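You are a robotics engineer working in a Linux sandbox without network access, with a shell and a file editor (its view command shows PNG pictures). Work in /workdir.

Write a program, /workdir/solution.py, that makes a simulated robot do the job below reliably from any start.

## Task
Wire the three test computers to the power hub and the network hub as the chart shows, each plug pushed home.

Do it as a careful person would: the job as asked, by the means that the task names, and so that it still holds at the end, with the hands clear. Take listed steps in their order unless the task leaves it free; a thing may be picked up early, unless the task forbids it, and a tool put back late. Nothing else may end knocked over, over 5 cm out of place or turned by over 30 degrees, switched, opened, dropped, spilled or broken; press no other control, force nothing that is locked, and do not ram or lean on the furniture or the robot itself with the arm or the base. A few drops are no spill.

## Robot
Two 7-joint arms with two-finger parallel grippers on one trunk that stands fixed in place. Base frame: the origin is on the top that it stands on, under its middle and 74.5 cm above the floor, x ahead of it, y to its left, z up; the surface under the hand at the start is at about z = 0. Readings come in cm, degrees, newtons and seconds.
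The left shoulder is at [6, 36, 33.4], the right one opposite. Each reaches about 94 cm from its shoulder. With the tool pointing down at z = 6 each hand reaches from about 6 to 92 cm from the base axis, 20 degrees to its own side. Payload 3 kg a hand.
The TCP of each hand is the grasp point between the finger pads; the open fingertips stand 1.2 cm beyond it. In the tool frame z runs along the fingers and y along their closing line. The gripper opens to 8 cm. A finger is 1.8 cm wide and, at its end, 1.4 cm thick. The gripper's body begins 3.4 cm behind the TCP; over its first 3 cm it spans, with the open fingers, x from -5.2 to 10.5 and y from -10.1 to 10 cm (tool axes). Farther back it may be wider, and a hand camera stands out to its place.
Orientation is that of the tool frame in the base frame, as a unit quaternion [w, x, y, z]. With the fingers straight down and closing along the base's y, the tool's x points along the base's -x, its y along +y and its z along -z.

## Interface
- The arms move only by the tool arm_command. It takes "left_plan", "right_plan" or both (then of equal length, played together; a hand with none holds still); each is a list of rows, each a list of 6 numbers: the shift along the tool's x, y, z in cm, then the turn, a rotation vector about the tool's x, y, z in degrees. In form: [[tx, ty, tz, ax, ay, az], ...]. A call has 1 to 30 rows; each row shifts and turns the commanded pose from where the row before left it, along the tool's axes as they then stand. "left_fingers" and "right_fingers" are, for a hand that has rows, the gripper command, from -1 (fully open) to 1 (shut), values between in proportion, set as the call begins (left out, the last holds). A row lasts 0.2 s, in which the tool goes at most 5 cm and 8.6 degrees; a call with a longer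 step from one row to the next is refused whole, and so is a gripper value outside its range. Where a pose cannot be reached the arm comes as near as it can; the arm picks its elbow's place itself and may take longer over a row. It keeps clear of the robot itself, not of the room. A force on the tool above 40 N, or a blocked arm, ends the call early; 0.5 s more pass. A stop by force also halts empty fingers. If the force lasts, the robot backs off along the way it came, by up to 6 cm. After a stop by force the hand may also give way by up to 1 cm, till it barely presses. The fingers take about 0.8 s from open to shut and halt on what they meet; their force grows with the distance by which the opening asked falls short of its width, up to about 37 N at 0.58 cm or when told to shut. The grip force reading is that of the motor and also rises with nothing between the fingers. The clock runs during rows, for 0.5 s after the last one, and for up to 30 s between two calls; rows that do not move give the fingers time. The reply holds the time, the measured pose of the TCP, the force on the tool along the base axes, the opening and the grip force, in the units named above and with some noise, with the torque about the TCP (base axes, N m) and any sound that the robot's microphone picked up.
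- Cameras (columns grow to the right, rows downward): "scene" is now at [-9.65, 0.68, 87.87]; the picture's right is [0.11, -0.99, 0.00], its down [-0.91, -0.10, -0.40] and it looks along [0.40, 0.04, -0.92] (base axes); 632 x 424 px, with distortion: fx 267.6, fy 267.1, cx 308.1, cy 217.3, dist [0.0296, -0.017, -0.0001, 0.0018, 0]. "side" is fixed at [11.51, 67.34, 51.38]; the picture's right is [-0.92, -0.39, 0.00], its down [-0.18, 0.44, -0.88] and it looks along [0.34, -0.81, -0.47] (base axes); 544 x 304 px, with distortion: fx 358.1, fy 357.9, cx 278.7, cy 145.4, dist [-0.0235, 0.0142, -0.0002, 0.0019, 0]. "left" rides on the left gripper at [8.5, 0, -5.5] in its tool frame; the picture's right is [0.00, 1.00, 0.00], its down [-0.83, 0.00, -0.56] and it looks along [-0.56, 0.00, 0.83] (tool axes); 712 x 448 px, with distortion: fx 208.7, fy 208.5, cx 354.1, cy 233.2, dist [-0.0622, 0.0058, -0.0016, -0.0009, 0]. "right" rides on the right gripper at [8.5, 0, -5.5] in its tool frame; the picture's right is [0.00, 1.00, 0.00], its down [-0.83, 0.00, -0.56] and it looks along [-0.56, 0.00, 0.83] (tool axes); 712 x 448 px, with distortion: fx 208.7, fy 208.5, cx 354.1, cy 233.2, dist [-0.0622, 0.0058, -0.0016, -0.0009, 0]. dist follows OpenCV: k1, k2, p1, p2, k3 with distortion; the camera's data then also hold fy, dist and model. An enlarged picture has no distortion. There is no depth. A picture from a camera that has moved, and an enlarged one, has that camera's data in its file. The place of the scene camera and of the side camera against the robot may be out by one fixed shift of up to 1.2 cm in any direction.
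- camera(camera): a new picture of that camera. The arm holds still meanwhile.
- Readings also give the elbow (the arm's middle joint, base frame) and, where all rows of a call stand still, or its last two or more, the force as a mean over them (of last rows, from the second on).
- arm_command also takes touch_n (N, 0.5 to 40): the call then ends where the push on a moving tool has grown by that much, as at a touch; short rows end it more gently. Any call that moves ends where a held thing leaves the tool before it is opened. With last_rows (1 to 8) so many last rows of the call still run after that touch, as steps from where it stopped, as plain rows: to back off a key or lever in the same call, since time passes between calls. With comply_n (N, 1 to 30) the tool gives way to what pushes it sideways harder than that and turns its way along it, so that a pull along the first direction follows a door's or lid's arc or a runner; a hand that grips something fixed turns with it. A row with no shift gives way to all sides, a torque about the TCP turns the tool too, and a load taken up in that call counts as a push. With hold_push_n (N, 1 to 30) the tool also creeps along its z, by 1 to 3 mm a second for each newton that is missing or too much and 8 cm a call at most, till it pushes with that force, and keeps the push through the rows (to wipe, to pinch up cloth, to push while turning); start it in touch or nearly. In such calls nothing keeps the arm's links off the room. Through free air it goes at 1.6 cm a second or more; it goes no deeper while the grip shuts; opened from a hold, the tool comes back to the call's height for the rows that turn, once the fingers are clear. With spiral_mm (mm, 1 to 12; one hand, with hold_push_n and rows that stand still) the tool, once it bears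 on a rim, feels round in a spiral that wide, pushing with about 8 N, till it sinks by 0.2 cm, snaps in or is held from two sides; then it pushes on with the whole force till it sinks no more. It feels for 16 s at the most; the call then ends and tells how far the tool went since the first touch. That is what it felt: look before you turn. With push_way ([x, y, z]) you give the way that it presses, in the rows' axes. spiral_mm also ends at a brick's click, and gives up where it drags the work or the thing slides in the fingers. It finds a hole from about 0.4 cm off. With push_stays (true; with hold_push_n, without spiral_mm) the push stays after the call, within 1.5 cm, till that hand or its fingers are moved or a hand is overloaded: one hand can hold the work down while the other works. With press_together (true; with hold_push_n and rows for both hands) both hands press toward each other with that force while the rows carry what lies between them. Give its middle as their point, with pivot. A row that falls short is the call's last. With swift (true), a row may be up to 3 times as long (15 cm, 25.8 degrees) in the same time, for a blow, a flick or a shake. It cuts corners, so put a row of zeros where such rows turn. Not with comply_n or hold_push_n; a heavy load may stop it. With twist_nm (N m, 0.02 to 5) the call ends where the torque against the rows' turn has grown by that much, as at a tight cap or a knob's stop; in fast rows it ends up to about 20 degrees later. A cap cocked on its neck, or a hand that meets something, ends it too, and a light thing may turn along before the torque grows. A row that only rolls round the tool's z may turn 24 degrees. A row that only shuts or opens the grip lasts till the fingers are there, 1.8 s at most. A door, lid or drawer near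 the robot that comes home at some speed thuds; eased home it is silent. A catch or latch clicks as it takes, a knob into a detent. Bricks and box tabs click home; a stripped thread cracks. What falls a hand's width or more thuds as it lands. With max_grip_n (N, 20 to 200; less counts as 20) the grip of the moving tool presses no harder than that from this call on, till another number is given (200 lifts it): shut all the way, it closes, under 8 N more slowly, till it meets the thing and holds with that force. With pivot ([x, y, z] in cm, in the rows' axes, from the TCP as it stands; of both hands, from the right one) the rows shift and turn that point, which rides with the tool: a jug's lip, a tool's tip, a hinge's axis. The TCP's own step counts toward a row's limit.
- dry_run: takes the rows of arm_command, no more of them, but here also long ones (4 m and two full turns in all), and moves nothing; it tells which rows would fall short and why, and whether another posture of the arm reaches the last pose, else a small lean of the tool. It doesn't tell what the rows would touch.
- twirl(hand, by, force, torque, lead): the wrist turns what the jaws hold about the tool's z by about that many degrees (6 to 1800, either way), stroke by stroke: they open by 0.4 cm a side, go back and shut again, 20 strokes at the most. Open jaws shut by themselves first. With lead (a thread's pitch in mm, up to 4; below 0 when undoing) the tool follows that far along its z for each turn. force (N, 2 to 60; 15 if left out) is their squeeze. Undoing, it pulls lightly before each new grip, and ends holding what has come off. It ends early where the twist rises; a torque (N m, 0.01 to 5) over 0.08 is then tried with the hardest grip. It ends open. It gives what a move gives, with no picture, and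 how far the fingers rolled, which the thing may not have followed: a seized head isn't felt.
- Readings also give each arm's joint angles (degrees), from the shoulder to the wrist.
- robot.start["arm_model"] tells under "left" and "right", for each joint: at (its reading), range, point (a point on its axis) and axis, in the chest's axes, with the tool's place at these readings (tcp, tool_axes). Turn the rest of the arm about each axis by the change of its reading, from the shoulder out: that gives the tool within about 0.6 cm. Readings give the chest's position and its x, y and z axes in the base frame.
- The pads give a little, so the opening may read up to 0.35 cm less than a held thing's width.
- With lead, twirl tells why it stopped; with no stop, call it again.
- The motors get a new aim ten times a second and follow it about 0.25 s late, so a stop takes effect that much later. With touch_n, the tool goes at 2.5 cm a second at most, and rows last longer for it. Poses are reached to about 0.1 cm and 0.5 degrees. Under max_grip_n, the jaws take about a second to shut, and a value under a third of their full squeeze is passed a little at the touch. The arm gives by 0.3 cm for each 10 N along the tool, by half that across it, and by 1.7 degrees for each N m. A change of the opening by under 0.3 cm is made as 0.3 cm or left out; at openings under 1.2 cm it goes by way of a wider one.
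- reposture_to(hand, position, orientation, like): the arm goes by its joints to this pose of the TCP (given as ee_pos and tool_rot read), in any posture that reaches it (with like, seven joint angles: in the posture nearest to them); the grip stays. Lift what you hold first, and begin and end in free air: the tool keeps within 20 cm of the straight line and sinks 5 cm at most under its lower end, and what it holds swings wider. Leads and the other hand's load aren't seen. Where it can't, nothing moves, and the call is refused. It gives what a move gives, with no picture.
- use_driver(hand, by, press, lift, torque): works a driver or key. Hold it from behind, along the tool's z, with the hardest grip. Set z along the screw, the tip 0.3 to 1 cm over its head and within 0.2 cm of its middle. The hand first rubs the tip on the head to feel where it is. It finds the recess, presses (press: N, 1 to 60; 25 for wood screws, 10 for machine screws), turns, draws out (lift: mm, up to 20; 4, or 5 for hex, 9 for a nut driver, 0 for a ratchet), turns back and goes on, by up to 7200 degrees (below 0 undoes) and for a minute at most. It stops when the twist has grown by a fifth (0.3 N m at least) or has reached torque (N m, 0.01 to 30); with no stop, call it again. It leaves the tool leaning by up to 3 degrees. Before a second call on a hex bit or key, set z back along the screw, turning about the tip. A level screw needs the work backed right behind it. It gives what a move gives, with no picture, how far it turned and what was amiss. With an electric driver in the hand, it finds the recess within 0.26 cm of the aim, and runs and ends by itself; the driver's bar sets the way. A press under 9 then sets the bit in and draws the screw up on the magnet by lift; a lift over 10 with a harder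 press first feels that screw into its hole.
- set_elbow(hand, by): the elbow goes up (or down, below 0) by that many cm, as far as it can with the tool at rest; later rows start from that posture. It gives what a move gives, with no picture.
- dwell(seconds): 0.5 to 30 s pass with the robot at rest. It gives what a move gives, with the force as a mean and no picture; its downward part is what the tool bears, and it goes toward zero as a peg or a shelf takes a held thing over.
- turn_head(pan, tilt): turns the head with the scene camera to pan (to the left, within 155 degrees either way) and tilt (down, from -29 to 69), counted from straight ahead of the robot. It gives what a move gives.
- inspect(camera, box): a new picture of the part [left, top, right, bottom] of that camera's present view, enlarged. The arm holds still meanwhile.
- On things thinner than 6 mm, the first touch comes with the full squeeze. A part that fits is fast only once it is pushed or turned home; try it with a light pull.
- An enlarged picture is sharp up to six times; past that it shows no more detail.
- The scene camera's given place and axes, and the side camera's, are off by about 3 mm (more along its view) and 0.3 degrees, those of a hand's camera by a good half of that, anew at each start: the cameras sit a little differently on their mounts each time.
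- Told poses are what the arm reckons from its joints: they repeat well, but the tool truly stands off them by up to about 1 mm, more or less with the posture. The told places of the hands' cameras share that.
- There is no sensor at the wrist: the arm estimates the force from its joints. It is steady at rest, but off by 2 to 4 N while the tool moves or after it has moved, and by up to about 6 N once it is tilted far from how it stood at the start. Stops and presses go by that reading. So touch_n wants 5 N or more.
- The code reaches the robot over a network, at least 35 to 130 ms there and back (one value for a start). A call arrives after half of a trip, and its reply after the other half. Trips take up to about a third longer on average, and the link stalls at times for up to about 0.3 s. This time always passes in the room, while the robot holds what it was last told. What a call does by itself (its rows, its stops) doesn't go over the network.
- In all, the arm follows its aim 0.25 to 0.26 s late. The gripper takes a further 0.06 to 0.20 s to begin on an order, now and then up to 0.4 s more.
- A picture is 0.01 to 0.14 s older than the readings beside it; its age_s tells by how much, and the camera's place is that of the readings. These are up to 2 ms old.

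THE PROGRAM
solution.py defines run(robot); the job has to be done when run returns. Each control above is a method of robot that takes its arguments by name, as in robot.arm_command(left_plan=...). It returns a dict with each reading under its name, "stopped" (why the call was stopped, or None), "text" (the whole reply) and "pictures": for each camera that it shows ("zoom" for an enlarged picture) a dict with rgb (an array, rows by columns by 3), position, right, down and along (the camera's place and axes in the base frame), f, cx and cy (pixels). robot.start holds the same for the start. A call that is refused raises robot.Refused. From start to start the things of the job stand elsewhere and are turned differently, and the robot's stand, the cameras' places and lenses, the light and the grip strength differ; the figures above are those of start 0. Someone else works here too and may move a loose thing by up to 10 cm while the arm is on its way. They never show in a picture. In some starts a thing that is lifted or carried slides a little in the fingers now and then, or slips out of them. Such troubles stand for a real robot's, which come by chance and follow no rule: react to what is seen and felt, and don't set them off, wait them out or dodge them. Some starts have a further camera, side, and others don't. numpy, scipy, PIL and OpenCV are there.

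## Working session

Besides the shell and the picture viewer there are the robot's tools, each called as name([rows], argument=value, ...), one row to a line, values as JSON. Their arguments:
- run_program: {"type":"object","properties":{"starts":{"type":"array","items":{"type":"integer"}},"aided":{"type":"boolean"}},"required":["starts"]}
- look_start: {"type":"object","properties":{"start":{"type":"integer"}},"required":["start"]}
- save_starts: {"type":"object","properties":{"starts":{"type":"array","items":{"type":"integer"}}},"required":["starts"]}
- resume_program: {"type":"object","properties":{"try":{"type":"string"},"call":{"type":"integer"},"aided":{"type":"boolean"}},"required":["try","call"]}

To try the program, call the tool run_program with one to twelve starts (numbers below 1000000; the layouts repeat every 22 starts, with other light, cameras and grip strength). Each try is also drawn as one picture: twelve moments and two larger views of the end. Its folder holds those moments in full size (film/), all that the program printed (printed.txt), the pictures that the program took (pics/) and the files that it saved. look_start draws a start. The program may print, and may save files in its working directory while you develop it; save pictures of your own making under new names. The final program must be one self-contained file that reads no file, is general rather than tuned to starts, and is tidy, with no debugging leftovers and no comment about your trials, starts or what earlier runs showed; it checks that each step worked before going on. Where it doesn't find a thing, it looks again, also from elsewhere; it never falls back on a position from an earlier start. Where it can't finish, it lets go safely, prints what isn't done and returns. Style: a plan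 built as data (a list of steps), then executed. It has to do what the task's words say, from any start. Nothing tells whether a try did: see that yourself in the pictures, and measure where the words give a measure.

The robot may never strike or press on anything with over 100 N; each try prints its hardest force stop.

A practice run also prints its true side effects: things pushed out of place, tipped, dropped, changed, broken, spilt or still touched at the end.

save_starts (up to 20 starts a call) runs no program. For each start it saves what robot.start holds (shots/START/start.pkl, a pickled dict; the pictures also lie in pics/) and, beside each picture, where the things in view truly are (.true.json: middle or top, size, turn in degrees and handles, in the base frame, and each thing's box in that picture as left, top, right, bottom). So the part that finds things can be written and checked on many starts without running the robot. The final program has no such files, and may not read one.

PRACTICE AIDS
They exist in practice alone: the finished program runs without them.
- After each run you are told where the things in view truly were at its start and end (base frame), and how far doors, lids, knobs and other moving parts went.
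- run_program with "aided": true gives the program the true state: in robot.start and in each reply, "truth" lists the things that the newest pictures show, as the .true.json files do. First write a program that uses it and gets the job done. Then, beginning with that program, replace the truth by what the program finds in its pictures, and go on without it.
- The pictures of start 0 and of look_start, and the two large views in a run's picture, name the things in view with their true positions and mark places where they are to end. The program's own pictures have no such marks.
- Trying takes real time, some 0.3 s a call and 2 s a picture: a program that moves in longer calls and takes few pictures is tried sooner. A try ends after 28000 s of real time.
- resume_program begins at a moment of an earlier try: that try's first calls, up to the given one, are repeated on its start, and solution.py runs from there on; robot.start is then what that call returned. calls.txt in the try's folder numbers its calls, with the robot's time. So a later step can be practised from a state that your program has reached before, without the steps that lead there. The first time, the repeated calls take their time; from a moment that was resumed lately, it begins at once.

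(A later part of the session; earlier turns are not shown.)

View /workdir/tmp/a1.png

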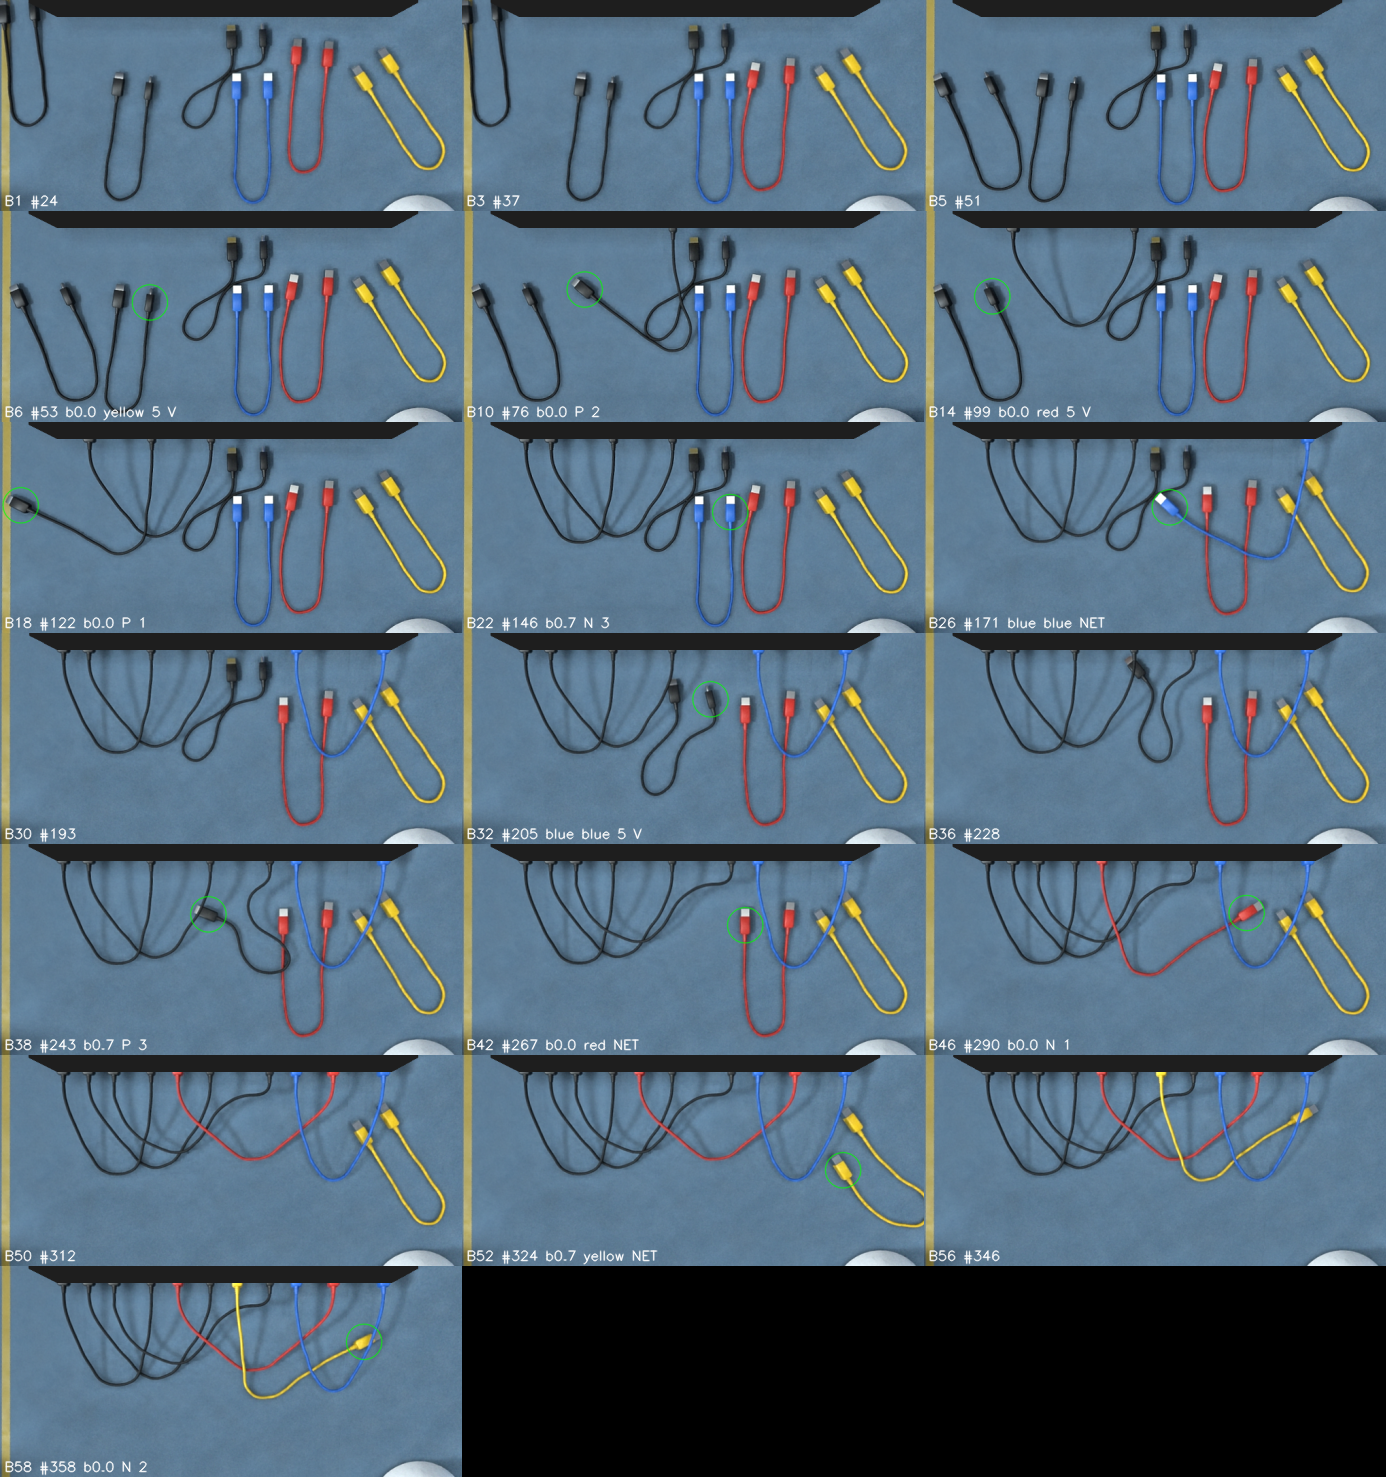

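View /workdir/tmp/a.png

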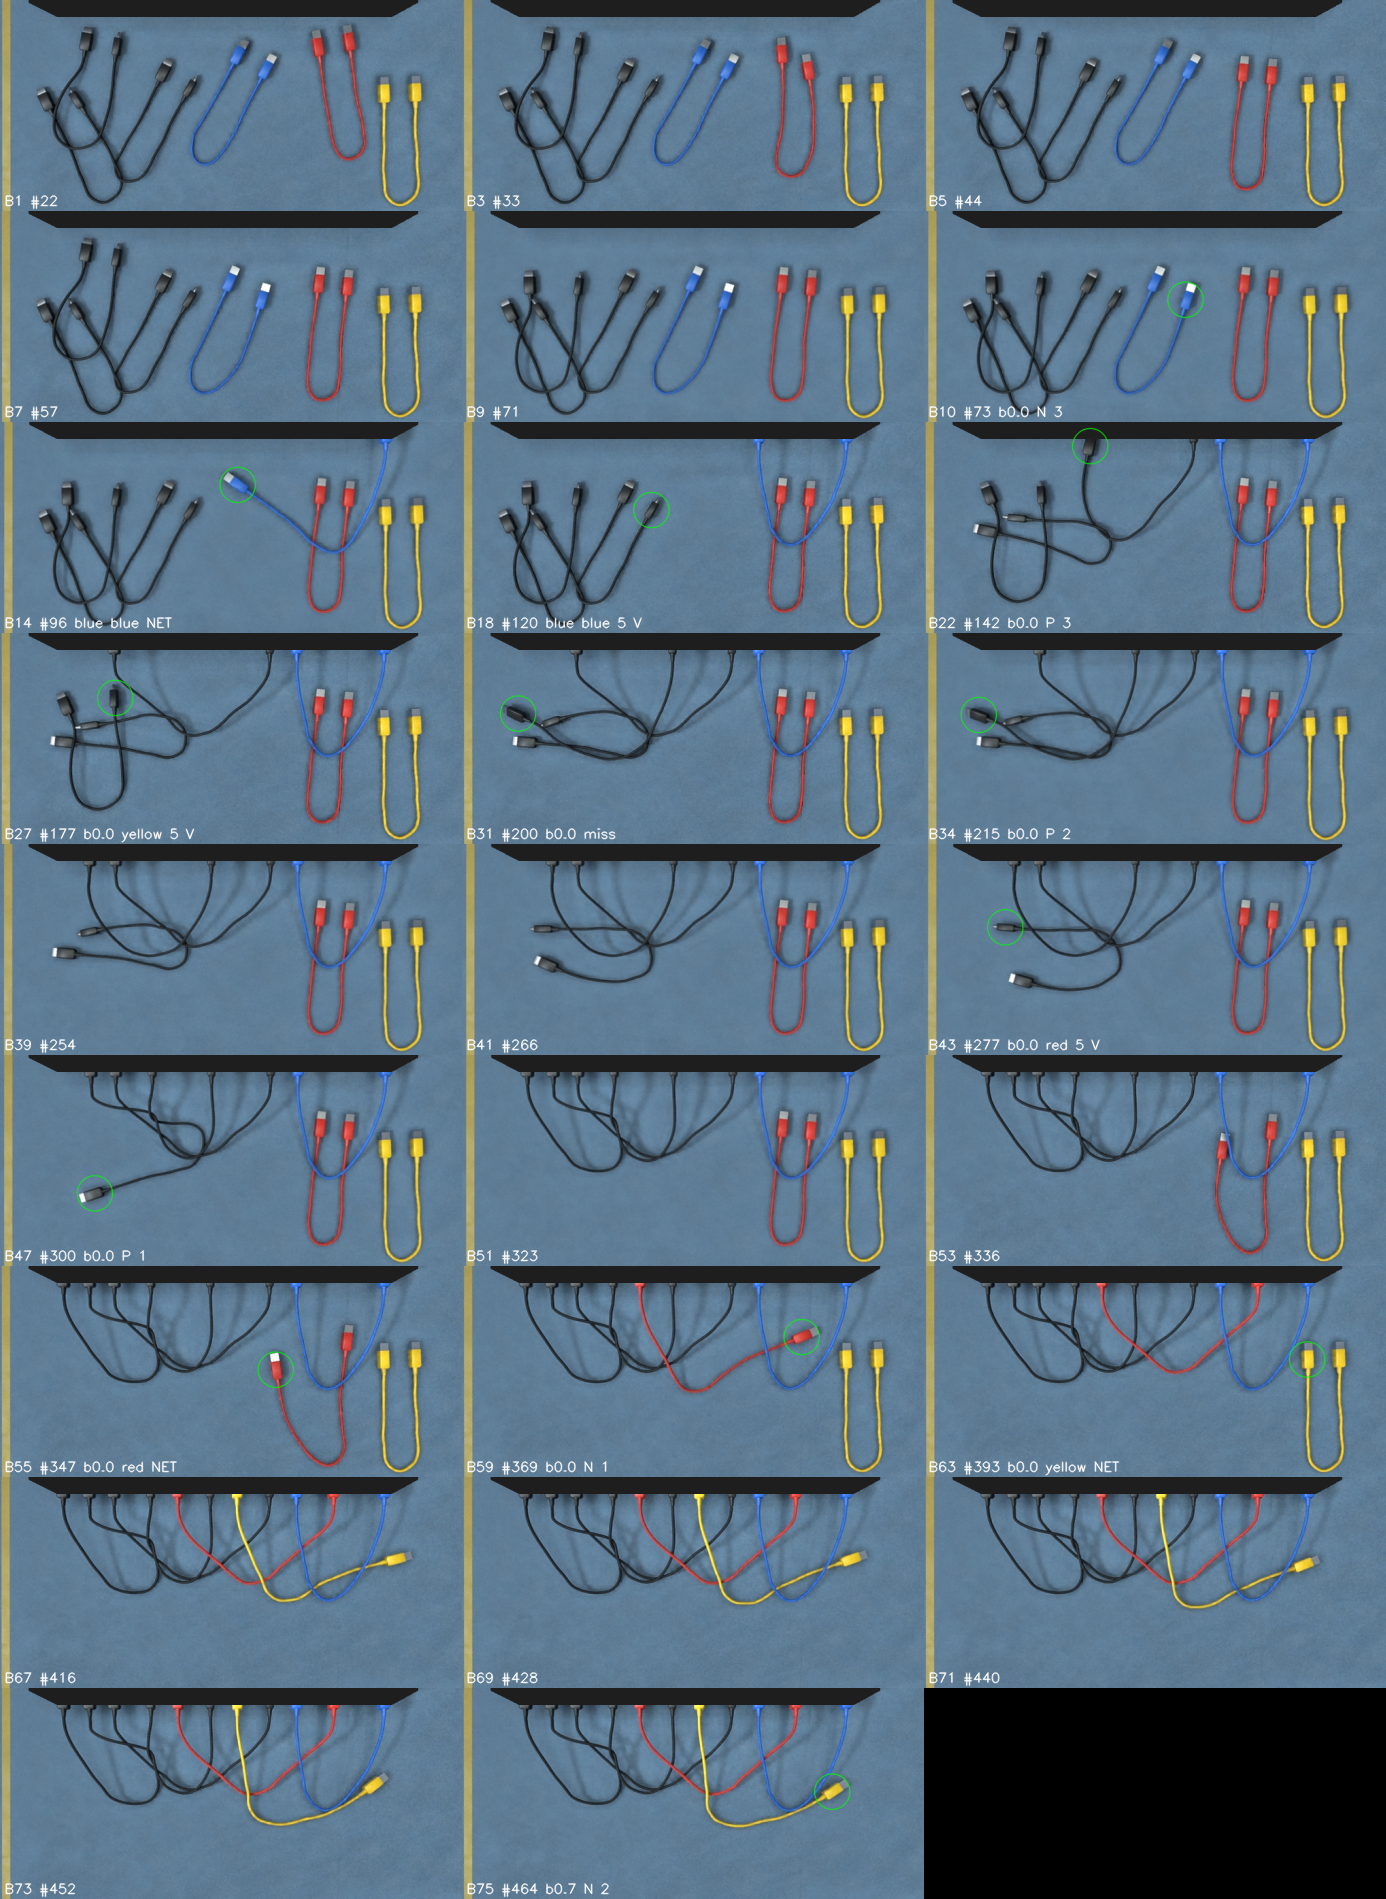

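```bash
cd /workdir; ls; wc -l dev/parts/*.py; cat dev/build.sh; cat dev/parts/80_job.py
```

```text
__pycache__
dev
log.txt
pics
runs
shots
solution.py
start0
tmp
   200 dev/parts/10_geom.py
    25 dev/parts/20_fingers.py
    81 dev/parts/30_rig.py
   104 dev/parts/35_chart.py
   368 dev/parts/40_leads.py
    67 dev/parts/45_arm.py
   336 dev/parts/50_grasp.py
    83 dev/parts/55_grip.py
   122 dev/parts/70_hand.py
   618 dev/parts/80_job.py
  2004 total
#!/bin/bash
cd /workdir; if [ "$1" = final ]; then cat dev/parts/*.py > solution.py; else cat dev/parts/*.py dev/harness.py $@ > solution.py; fi; python -m py_compile solution.py && wc -l solution.py


# ------------------------------------------------------------------ the order of the wires

End = namedtuple("End", "plug socket trouble hooked")


def side_of(wire, socket):
    """1 for the left socket of a wire, -1 for the right one."""
    return np.sign(2 * socket.y - sum(end.y for end in wire.sockets))


def hook_pulls(rig, loops, wire, plug, socket):
    """How far each hung wire is dragged aside when a plug whose cable lies under it is lifted over to a socket.

    It counts for more where the plug's cable will bend away from the pull, since the hook then can't slide off.
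    """
    y, pulls = across_of(rig, plug.xy), []
    for other, loop in loops.items():
        low, high = sorted(end.y for end in other.sockets)
        leftward = (socket.y - (low if y < low else high)) * (y <= high)
        rightward = ((high if y > high else low) - socket.y) * (y >= low)
        stuck = (rightward if side_of(wire, socket) > 0 else leftward) > 0
        under = smoothstep(within([loop], [plug.xy, *plug.cable[:13:3]]), -1.5, -0.3)
        pulls.append(under * (max(leftward, rightward, 0.0) + 4.0 * stuck))
    return np.array(pulls)


def loose_end(rig, loops, wire, plug, socket, trouble=0.0):
    """A plug with its socket, and whether it would hook a hung wire badly on its way there."""
    return End(plug, socket, trouble, bool((hook_pulls(rig, loops, wire, plug, socket) > 4.5).any()))


def match_ends(rig, loops, wire, lead):
    """The plugs of a free lead with their sockets, and the trouble of moving each one first, least first.

    The first move should open the fold wide, so that the other plug only turns where it lies: a narrow fold pushes
    it against the rig, and a taut cable drags it. The first plug can be freed from a hook, the second one hardly.
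    """
    across = {plug: across_of(rig, plug.xy) for plug in lead}
    if wire.colour == "black":
        sockets = dict(zip(sorted(lead, key=lambda plug: -plug.width), sorted(wire.sockets, key=lambda socket: socket.kind)))
    else:
        sockets = dict(zip(sorted(lead, key=across.get), sorted(wire.sockets, key=lambda socket: socket.y)))
    pulls = {plug: ((hook_pulls(rig, loops, wire, plug, sockets[plug]) / 6) ** 2).sum() for plug in lead}
    ends = []
    for plug, socket in sockets.items():
        gap, way = (socket.y - across[plug.partner]) * side_of(wire, socket), max(depth_of(rig, plug.xy) - 4, 4.0)
        span = np.hypot(gap, depth_of(rig, plug.partner.xy) - BODY - RELIEF)
        trouble = (0.7 * max(3 - gap, 0) + 0.03 * way * max(10 - gap, 0) + 0.03 * max(gap - 18, 0) + 0.3 * max(span - 28, 0)
                   + min(pulls[plug], 1.0) + min(2 * pulls[plug.partner], 6.0))
        ends.append(loose_end(rig, loops, wire, plug, socket, trouble))
    return sorted(ends, key=lambda end: end.trouble)


def in_the_way(course, lead):
    """How much a cable along a course would hinder taking the plugs of a lead."""
    return sum(smoothstep(np.linalg.norm(course - plug.xy, axis=1).min(), 3.6, 2.0) for plug in lead)


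def upset(rig, crossed, ends, other):
    """How much the wiring of a lead would upset another that crosses it.

    That one is lifted where it lies on top near a plug, and dragged along where the two are clasped.
    """
    clasped, middle = len({crossing.under for crossing in crossed}) > 1, across_of(rig, middle_of(other))
    away = {plug: (socket.y - across_of(rig, plug.xy)) * np.sign(across_of(rig, plug.xy) - middle) for plug, socket, *_ in ends}
    return sum(np.interp(behind, [8.0, 15.0], [2.5, 0.4]) + 0.15 * clasped * max(away[plug], 0.0)
               for plug, behind, under in crossed if under)


def order_wires(bench, hung, wires, leads):
    """The wires in the order that leaves the fewest plugs under cables, each with where its lead lies."""
    rig, crossed = bench.rig, {pair: crossings(bench, *pair) for pair in itertools.permutations(leads, 2)}

    @functools.cache
    def hindered(wire, lead, other):
        return (in_the_way(np.concatenate([plug.half for plug in other]), lead)
                + upset(rig, crossed[lead, other], match_ends(rig, {}, wire, lead), other))

    @functools.cache
    def alone(wire, lead, before):
        loops = {**hung, **{other: likely_loop(rig, other) for other in before}}
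        depths = [within([loop], [plug.xy]) for loop in loops.values() for plug in lead]
        return match_ends(rig, loops, wire, lead)[0].trouble + np.interp(depths, [-3.5, 0, 4, 7], [0, 0.7, 0.8, 0.3]).sum()

    def trouble(order):
        order = [(wire, lead) for wire, lead in order if lead]
        return sum(alone(wire, lead, frozenset(other for other, _ in order[:k]))
                   + sum(hindered(wire, lead, later) for _, later in order[k + 1:]) for k, (wire, lead) in enumerate(order))

    shares = []
    for colour in sorted({wire.colour for wire in wires}):
        own = [wire for wire in wires if wire.colour == colour]
        found = ([lead for lead in leads if lead[0].colour == colour] + [None] * len(own))[:len(own)]
        shares.append([list(zip(own, share)) for share in itertools.permutations(found)])
    best = min((order for share in itertools.product(*shares) for order in itertools.permutations(sum(share, []))),
               key=trouble)
    return [(wire, lead and middle_of(lead)) for wire, lead in sorted(best, key=lambda item: item[1] is None)]


# ------------------------------------------------------------------ the job

class Job:
    """The state of the work, and the steps that advance it; each step tells whether it worked.

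    One hand works at a time while the other is parked. Each suits the side of the bench away from its shoulder.
    """

    VIEWPOINTS = ((-14.0, -1.0), (-9.0, 9.0), (-9.0, -9.0), (-17.0, 5.0))

    def __init__(self, robot):
        self.robot, self.sounds = robot, []
        self.hands = [Hand(robot, name, self.sounds) for name in ("right", "left")]
        self.hand = self.wires = self.doubted = None
        self.seated, self.loops, self.failures, self.drags_left = {}, {}, [], 18
        self.setbacks, self.droops, self.tippings = Counter(), Counter(), Counter()

    @property
    def rig(self):
        return self.hand.rig

    @property
    def room(self):
        return Room(self.hand, self.seated, self.loops)

    def room_for(self, hand, *poses):
        """The room of either hand, once it has gone to its lookout and on through some poses."""
        return Room(hand, self.seated, self.loops, [self.lookout(hand), *poses])

    def over_rig(self, x, y, z, pitch=0.0):
        return Pose(at_height(on_rig(self.rig, [x, y, 0.0]), z), self.rig[3], pitch)

    def lookout(self, hand, viewpoint=0):
        """The pose from which a hand sees the whole bench in front of the rig."""
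        x, y = self.VIEWPOINTS[viewpoint % len(self.VIEWPOINTS)]
        eye = at_height(on_rig(hand.rig, [x, y, 0.0]), 45.0)
        eye[1] = np.clip(eye[1], hand.arm.shoulder[1] - 54, hand.arm.shoulder[1] + 54)
        return camera_pose(eye, hand.rig[3], -25.0)

    def come_up(self, viewpoint=0):
        hand = self.hand
        if np.linalg.norm(hand.aim.place - self.lookout(hand, viewpoint).place) < 0.5:
            return
        low = [pose for pose in retreat(self.rig, hand.aim) if pose.place[2] > hand.aim.place[2]]
        twisted = abs(hand.aim.yaw - self.rig[3]) > 120
        hand.move(*low, hand.aim.at(28.0)._replace(pitch=-10.0) if twisted else self.lookout(hand, viewpoint), rest=2)
        if twisted or abs(hand.joints[2]) > 12:
            hand.swing_to(self.lookout(hand, viewpoint))

    def hands_in_turn(self):
        return sorted(self.hands, key=lambda hand: hand is not self.hand)

    def use(self, hand):
        """Parks the working hand if it is the other one, and brings this one over the bench."""
        if hand is not self.hand:
            if self.hand:
                self.come_up()
                self.hand.park()
            self.hand = hand
            hand.swing_to(self.lookout(hand))

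    # -------------------------------------------------------------- getting ready

    def find_rig(self):
        rig = spot_rig(View(self.robot.start["pictures"]["scene"]))
        for hand in self.hands:
            hand.park()
        for pan in (0.0, -30.0, 30.0):
            if rig is None:
                self.robot.turn_head(pan=pan, tilt=60.0)
                rig = spot_rig(View(self.robot.camera(camera="scene")["pictures"]["scene"]))
        for hand in self.hands:
            hand.rig = rig
        return rig is not None

    def measure_sockets(self):
        """Lets each hand measure the sockets for itself; one that can't takes no part in the work."""
        self.hands = [hand for hand in self.hands if self.calibrate(hand)]
        if self.hands:
            self.use(self.hands[-1])
        return bool(self.hands)

    def face_sockets(self, y, back, zoom, **fingers):
        """A picture of the sockets round a place in their row, or None where the arm doesn't get to."""
        for pitch in (0.0, -10.0, -20.0):
            pose = self.over_rig(-back - 0.08 * pitch, y, 10.0, pitch)
            if self.hand.arm.may_reach(pose) and self.room.passes(pose, *retreat(self.rig, pose)):
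                self.hand.move(pose, rest=2, **fingers)
                return self.hand.look(on_rig(self.rig, [0.0, y, 0.5]), zoom)
        return None

    def calibrate(self, hand):
        """Calibrates a hand's camera on its open fingers, then fits the rig to the rims of the sockets."""
        self.use(hand)
        middle = [socket for socket in SOCKETS.values() if abs(socket.y) < 11]
        for y, back in ((0.0, 3.0), (2.0, 4.5), (-3.0, 2.0), (4.0, 3.0)):
            view = self.face_sockets(y, back, 2.2, opening=8.0)
            shift = view and camera_shift(view, hand.opening)
            if shift is not None:
                hand.shift = shift
                view.eye = view.tcp + view.tool @ (CAMERA_PLACE + shift)
                rig, share = fit_rims([view], search_rims(view, self.rig, middle), middle, [1, 1, 1, 2])
                if share > 0.5:
                    views = [view, self.face_sockets(17.0, back, 3.0), self.face_sockets(-17.0, back, 3.0)]
                    rig, share = fit_rims(list(filter(None, views)), rig, list(SOCKETS.values()), [1, 1, 1, 2])
                if share > 0.5:
                    hand.rig = rig
                    return True
        return False

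    def read_wiring(self):
        for hand, (x, y, z) in itertools.product(self.hands[::-1], ((3, 0, 36), (0, 3, 33), (5, -3, 40), (-4, 0, 36))):
            pose = self.over_rig(x, y, z)
            if hand.arm.may_reach(pose):
                self.use(hand)
                hand.move(self.over_rig(-3.0, y, z), pose, rest=1)
                self.wires = read_chart(hand.look(on_rig(self.rig, [14.0, 0.0, 5.0]), 2.2), self.rig)
                if self.wires:
                    return True
        return False

    # -------------------------------------------------------------- looking

    def survey(self, viewpoint=0):
        """The map of the whole bench in front of the rig; notes where the joined wires hang."""
        self.come_up(viewpoint)
        views = [self.hand.look(at_height(on_rig(self.rig, [-17.0, side, 0.0]), 0.0), 2.45) for side in (14.0, -14.0)]
        bench = Bench(views, self.rig, on_rig(self.rig, [-18.0, 0.0, 0.0]), (22.0, 42.0))
        self.loops = {wire: traced_loop(bench, wire) for wire in self.wires if self.joined(wire)}
        return bench

    def loose_leads(self, bench, colour):
        wires = [wire for wire in self.wires if wire.colour == colour and not self.joined(wire)]
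        anchors = [socket for wire in wires for socket in wire.sockets if socket in self.seated]
        return find_leads(bench, colour, len(wires), anchors, self.seated) if wires else []

    def free_leads(self, bench):
        return [lead for colour in bench.maps for lead in self.loose_leads(bench, colour) if not lead[1].socket]

    def joined(self, wire):
        return all(socket in self.seated for socket in wire.sockets)

    def close_pose(self, hand, plug):
        """The pose from which a hand best sees a plug from above, or None."""
        room, middle = self.room_for(hand), at_height(plug.xy - 1.5 * heading(plug.yaw)[:2], 21.0)
        away = unit(at_height(middle - hand.arm.shoulder, 0.0))
        options = sorted(itertools.product((0, 3, -3, 6, -6), (-25, -35, -12, 0), (0, 30, -30)),
                         key=lambda option: 0.3 * abs(option[0]) + 0.03 * abs(option[1] + 25) + 0.01 * abs(option[2]))
        poses = (camera_pose(middle + ahead * away, hand.rig[3] + yaw, pitch) for ahead, pitch, yaw in options)
        return next((pose for pose in poses if room.admits(pose, 8.0) and room.passes(pose)), None)

    def look_closely(self, pose, plug):
        """The map round a plug from above, and the plug on it; None for a plug that has gone."""
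        middle = at_height(plug.xy - 1.5 * heading(plug.yaw)[:2], 0.0)
        self.hand.move(pose, rest=1)
        bench = Bench([self.hand.look(middle, 2.4)], self.rig, middle, (12.0, 14.0), 0.05)
        return bench, refine_plug(bench, plug)

    # -------------------------------------------------------------- making room

    def drag(self, plugs, choose):
        """Moves a lead along the bench by the best grasp that choose(room, plug) finds; tells whether it set about it."""
        options = []
        for hand, (rank, plug) in itertools.product(self.hands_in_turn(), enumerate(plugs if self.drags_left else ())):
            trouble = 1.0 * (hand is not self.hand) + 0.7 * rank
            grasp = all(trouble < total for total, *_ in options) and choose(self.room_for(hand), plug)
            if grasp:
                options.append((trouble + grasp.cost, hand, plug, grasp))
        if options:
            _, hand, plug, grasp = min(options, key=lambda option: option[0])
            self.use(hand)
            self.drags_left -= 1
            if self.pick_up(plug, grasp):
                hand.move(grasp.leave, stride=0.5, touch_n=6.5)
                self.release()
        return bool(options)

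    def draw_back(self, bench, lead):
        """Draws back a free lead if a plug of it lies too near the rig."""
        shift, near = way_back(bench, lead), [plug for plug in lead if depth_of(self.rig, plug.xy) <= NEAREST]
        return shift is not None and self.drag(sorted(near, key=lambda plug: depth_of(self.rig, plug.xy)),
< truncated lines 306-353 >
....come_up()
        return None

    def connect(self, wire, near):
        """Plugs in both ends of a wire, moving a plug to a better place first where it lies badly.

        It breaks off where another plug has come out meanwhile.
        """
        misses, drags, others = 0, 0, set(self.seated) - set(wire.sockets)
        for _ in range(14):
            if self.joined(wire) or misses > len(self.VIEWPOINTS):
                break
            self.come_up(misses)
            if "pop" in self.sounds:
                self.check_seats()
                if not others <= set(self.seated):
                    return False
            bench = self.survey(misses)
            ends = self.loose_ends(wire, self.loose_leads(bench, wire.colour), near)
            if drags < 2 + 2 * len(self.seated.keys() & wire.sockets) + bool(misses) and self.make_room(bench, ends, misses):
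                drags += 1
                continue
            choice = self.choose_end(bench, [end for end in ends if end.plug.score])
            if not choice:
                misses += 1
                continue
            end, plug, grasp = choice
            near = plug.partner.xy
            if self.pick_up(plug, grasp):
                self.deliver(bench, wire, end, self.square_up(end.socket, grasp))
        self.setbacks[wire] += not self.joined(wire)
        return self.joined(wire)

    def deliver(self, bench, wire, end, grasp):
        """Takes the held plug to the socket that it fits, or else lays it down where it can be taken better."""
        hand, behind, side = self.hand, grasp.hold.behind, side_of(wire, end.socket)
        lift = hand.tcp[2] - grasp_pose(grasp).place[2] + roll_lift(grasp.roll, grasp.opening)
        empty = [socket for socket in sorted(wire.sockets, key=lambda socket: socket != end.socket) if socket not in self.seated]
        socket = next((socket for socket in empty if self.holds_plug_for(socket)), None)
        on_its_side = not socket and any(abs(hand.gripped - SHAPES[other.kind].height) < 0.09 for other in wire.sockets)
        droop = 0.0
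        if grasp.leave:
            hand.move(grasp.leave, stride=0.5, touch_n=6.5)
        if socket and grasp.direct:
            if self.push_in(socket, planned_grip(socket.kind, grasp.pitch, behind, lift), end.hooked):
                self.seated[socket] = wire.colour
                return
            droop = self.droops[socket]
        else:
            self.failures.append(end.plug.xy)
        pitches = [grasp.pitch + (-1) ** grasp.backward * share * (droop + 10) for share in (1.0, 0.6, 0.3, 0.0)]
        rest = choose_rest(bench, self.room, end.plug, grasp, side, pitches[3 * (behind > TAIL):], self.failures)
        self.tippings[end.socket] += on_its_side
        if not (rest and on_its_side and self.tippings[end.socket] > 1 and self.tip_over(rest, self.tippings[end.socket])):
            self.put_down(rest or grasp_pose(grasp), 4.0 if behind > TAIL + 0.3 else TRAVEL_Z)

    def holds_plug_for(self, socket):
        return SHAPES[socket.kind].width - 0.09 < self.hand.gripped < SHAPES[socket.kind].widest

    def pick_up(self, plug, grasp):
        """Takes hold as planned, and tells whether something of about the right thickness is in the fingers."""
        hand, pose, thin = self.hand, grasp_pose(grasp), grasp.hold.behind > TAIL
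        hand.move(pose.at(TRAVEL_Z + 1), opening=grasp.opening, rest=1)
        spot = at_height(pose.place, 0.5)
        if self.doubted is None or np.linalg.norm(plug.xy - self.doubted) > 0.5:
            if not still_there(Bench([hand.look(spot, 3.0)], self.rig, spot, (6.0, 6.0), 0.05), plug, grasp.hold.behind):
                self.doubted = plug.xy
                return False
        if grasp.entry:
            hand.move(grasp.entry.at(TRAVEL_Z), opening=0.0, rest=3)
            if hand.move(grasp.entry, stride=0.5, touch_n=9.0):
                hand.move(pose.moved(SWEEP_LIFT * UP), stride=0.4, touch_n=9.0)
            hand.set_fingers(grasp.opening)
        else:
            hand.move(pose.moved(3.8 * UP), stride=1.0)
        if not hand.stopped:
            hand.move(pose, stride=0.3, touch_n=9.0)
        if np.linalg.norm(hand.tcp - pose.place) < 0.45:
            hand.set_fingers(0.0)
            if 0.19 < hand.gripped < (0.8 if thin else 1.75):
                return True
            hand.set_fingers(grasp.opening)
        self.failures.append(pose.place[:2])
        hand.rise_to(TRAVEL_Z, stride=1.0)
        return False

    def square_up(self, socket, grasp):
        """Takes a plug that the fingers have caught by its edges anew with the hand rolled; returns the grasp."""
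        hand, widest = self.hand, SHAPES[socket.kind].widest
        for roll in (0.0, 13.0, -13.0) if socket.kind != "round" else ():
            rolled = grasp._replace(roll=roll, opening=widest + 0.5)
            if hand.gripped > widest and self.room.clears(grasp_pose(rolled), rolled.opening):
                hand.move(hand.aim.moved(0.3 * UP), opening=rolled.opening, rest=2)
                hand.move(grasp_pose(rolled), stride=0.3, touch_n=9.0)
                hand.set_fingers(0.0)
                grasp = rolled
        return grasp

    def carry(self, pose, z=TRAVEL_Z):
        """Takes what the hand holds over the other cables to above a pose; tells whether it still holds it."""
        hand, width = self.hand, self.hand.opening
        if hand.rise_to(z, stride=0.5, touch_n=7.0):
            hand.move(pose.at(hand.aim.place[2]), stride=0.5, touch_n=7.0)
        return hand.opening > max(0.6 * width, 0.1)

    def put_down(self, pose, z):
        """Lays down what the hand holds: along the bench where the way is short, else by way of a height."""
        hand = self.hand
        if np.linalg.norm(pose.place - hand.aim.place) < 7.0:
            hand.move(hand.aim.at(max(hand.aim.place[2], pose.place[2] + 0.6)), stride=0.5)
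            hand.move(pose.moved(0.6 * UP), stride=0.5, touch_n=7.0)
        elif not self.carry(pose, z):
            return self.release()
        hand.move(pose._replace(place=at_height(hand.aim.place, pose.place[2] + 0.1), yaw=hand.aim.yaw), stride=0.5, touch_n=9.0)
        self.release()

    def release(self):
        self.hand.set_fingers(self.hand.opening + 1.2)
        self.hand.rise_to(TRAVEL_Z, stride=2.0)

    def tip_over(self, rest, count):
        """Rolls a plug that lay on its side and lets it settle, one way or the other by turns."""
        hand, above = self.hand, rest.at(8.5)
        for roll in np.array([55.0, -55.0]) * (-1) ** count:
            rolled = above._replace(roll=roll)
            away = rolled.moved(-5.0 * rolled.axes[:, 2])
            if self.room.clears(rolled, 3.0) and self.room.passes(above, rolled, away, above.at(14.0)):
                if self.carry(above, above.place[2]):
                    hand.move(rolled, rest=1)
                hand.set_fingers(3.0)
                hand.move(away, above.at(14.0), stride=2.0)
                return True
        return False

    def look_at_grip(self, socket, grip, hooked):
        """Brings the held plug before its socket, nose first, and measures on the way how it sits in the fingers.

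        A hooked cable slides off toward the back when the plug is turned well into its way.
        """
        hand, views = self.hand, []
        ready = pushing_pose(self.rig, socket, grip, -LOOK_GAP)
        ready = ready.at(max(TRAVEL_Z, ready.place[2] + 1.2))
        side = np.copysign(1.0, in_rig(self.rig, ready.place)[1] - in_rig(self.rig, hand.tcp)[1])
        hand.rise_to(TRAVEL_Z, stride=1.5)
        for angle in (55 * side, 22 * side, -22 * side, 0.0)[not hooked:]:
            aside = ready.moved(-1.5 * heading(self.rig[3]))._replace(yaw=ready.yaw + angle)
            way = [hand.aim.toward(aside, 0.15)._replace(yaw=aside.yaw), aside] if abs(angle) > 30 else [aside]
            if self.room.passes(*way, ready):
                break
        for poses in (way, [ready]):
            hand.move(*poses, stride=1.5, rest=1)
            views.append(hand.look(hand.tcp + 0.7 * hand.axes[:, 2], 4.0))
        return measure_grip(views, socket.kind, grip)

    def push_in(self, socket, grip, hooked):
        """Pushes the held plug home and lets go. A miss is felt round in a spiral, a jam is eased by tilting."""
        hand, shape, forward = self.hand, SHAPES[socket.kind], heading(self.rig[3])

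        def snapped():
            return self.sounds[heard:][-1:] == ["snap"]

        for attempt, tilt in enumerate((0.0, 0.0, 5.0, -5.0)):
            seen = self.look_at_grip(socket, grip, hooked and not attempt)
            if not shape.width - 0.2 < hand.gripped < shape.widest + 0.1:
                return False
            if not attempt:
                self.droops[socket] = 30.0 * (self.droops[socket] < 15) if seen is None else 0.7 * (seen[2] - grip[2])
            grip = grip if seen is None else seen
            for lean in (tilt, tilt - 3.0, tilt + 3.0):
                before, home = (pushing_pose(self.rig, socket, grip, depth, lean) for depth in (-0.7, shape.tip))
                if (self.room.clears(home.moved(-0.6 * forward), shape.width)
                        and self.room.passes(before, home, *retreat(self.rig, home))):
                    break
            else:
                return False
            heard = len(self.sounds)
            hand.move(before.moved(-0.7 * forward), stride=0.5, touch_n=12.0)
            hand.move(before, stride=0.5, rest=2)
            hand.move(before, rest=1)
            hand.move(home.moved(0.9 * forward), stride=0.2, touch_n=24.0, loaded=True)
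            if not snapped():
                hand.shift_by(-0.1 * forward, loaded=True)
                hand.command([STILL] * 2, hold_push_n=25.0, spiral_mm=5.0, push_way=list(map(float, hand.axes.T @ forward)))
                hand.take_measured()
            if snapped():
                self.let_go(shape)
                return True
            hand.shift_by(((before.place - hand.tcp) @ forward - 0.7) * forward, stride=0.4)
        return False

    def let_go(self, shape):
        """Eases the push on a plug in its socket, opens just enough and rises."""
        hand, forward = self.hand, heading(self.rig[3])
        hand.shift_by(((hand.tcp - hand.aim.place) @ forward) * forward, loaded=True)
        hand.set_fingers(shape.width + 0.45)
        hand.shift_by(4.0 * UP - 0.2 * forward, stride=1.0)

    # -------------------------------------------------------------- checking

    def press_home(self, socket):
        """Takes the plug in a socket and presses it home; a socket found empty is noted as such."""
        shape, forward = SHAPES[socket.kind], heading(self.rig[3])
        for hand, pitch in itertools.product(self.hands_in_turn(), (4, 12, -4, -10)):
            pose = pushing_pose(hand.rig, socket, planned_grip(socket.kind, pitch, 0.5), shape.tip)
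            if self.room_for(hand).passes(pose.at(TRAVEL_Z + 2), pose):
                self.use(hand)
                hand.rise_to(TRAVEL_Z + 2)
                hand.move(pose.at(TRAVEL_Z + 2), opening=shape.width + 0.5, rest=2)
                if hand.move(pose, stride=0.3, touch_n=9.0):
                    hand.set_fingers(0.0)
                    if self.holds_plug_for(socket):
                        hand.shift_by(2.0 * forward, stride=0.2, touch_n=22.0, loaded=True)
                    else:
                        del self.seated[socket]
                return self.let_go(shape)

    def check_seats(self):
        """Looks at the plugs that were put in and presses home the doubtful ones, or all if a loose one isn't seen."""
        pops, sound = self.sounds.count("pop"), set()
        self.sounds.clear()
        for y in (18.2, 8.0, 0.0, -8.0, -18.2):
            sockets = [socket for socket in self.seated if abs(socket.y - y) < 4]
            for hand in self.hands_in_turn() if sockets else ():
                self.use(hand)
                hand.rise_to(TRAVEL_Z + 2)
                view = self.face_sockets(y, 3.0, 4.0, opening=8.0)
                if view:
                    sound |= {socket for socket in sockets if sits_home(view, self.rig, socket)}
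                    break
        doubtful = [socket for socket in self.seated if socket not in sound]
        for socket in sorted(self.seated if len(doubtful) < pops else doubtful, key=lambda socket: socket.y):
            self.press_home(socket)

    # -------------------------------------------------------------- the end

    def lay_out(self, count):
        """Finds so many free leads, from other places if need be, and draws back those that lie too near the rig."""
        found = []
        while len(found) < len(self.VIEWPOINTS) and not any(len(leads) >= count for _, leads in found):
            bench = self.survey(len(found))
            found.append((bench, self.free_leads(bench)))
            if any(self.draw_back(bench, lead) for lead in found[-1][1]):
                found = []
        return max(found, key=lambda item: len(item[1]))

    def plan_wiring(self):
        """The wires still to be joined, each with where its lead lies: begun ones first, troublesome ones last."""
        self.check_seats()
        wires = [wire for wire in self.wires if not self.joined(wire) and self.setbacks[wire] < 3]
        fresh = [wire for wire in wires if self.seated.keys().isdisjoint(wire.sockets)]
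        order = [(wire, None) for wire in wires if wire not in fresh]
        if fresh:
            bench, leads = self.lay_out(len(fresh))
            order += order_wires(bench, self.loops, fresh, leads)
        return sorted(order, key=lambda item: self.setbacks[item[0]])

    def stand_clear(self):
        if self.hand:
            self.hand.set_fingers(max(self.hand.opening + 0.4, 1.9))
            self.come_up()


Step = namedtuple("Step", "what action arguments")


def run(robot):
    job = Job(robot)
    preparation = [Step("find the rig", job.find_rig, ()),
                   Step("measure the sockets", job.measure_sockets, ()),
                   Step("read the chart", job.read_wiring, ())]
    for step in preparation:
        if not step.action(*step.arguments):
            job.stand_clear()
            print(f"Nothing is wired: could not {step.what}.")
            return
    for _ in range(12):
        try:
            plan = [Step(f"join {wire.sockets[0].name} to {wire.sockets[1].name}", job.connect, (wire, near))
                    for wire, near in job.plan_wiring()]
            if not plan:
                break
            for step in plan:
                if not step.action(*step.arguments):
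                    break
        except robot.Refused:
            job.stand_clear()
    job.stand_clear()
    undone = [f"Not done: {a.name} to {b.name}." for _, (a, b) in job.wires if not {a, b} <= set(job.seated)]
    print("\n".join(undone) or "All six leads are in as the chart shows.")
```

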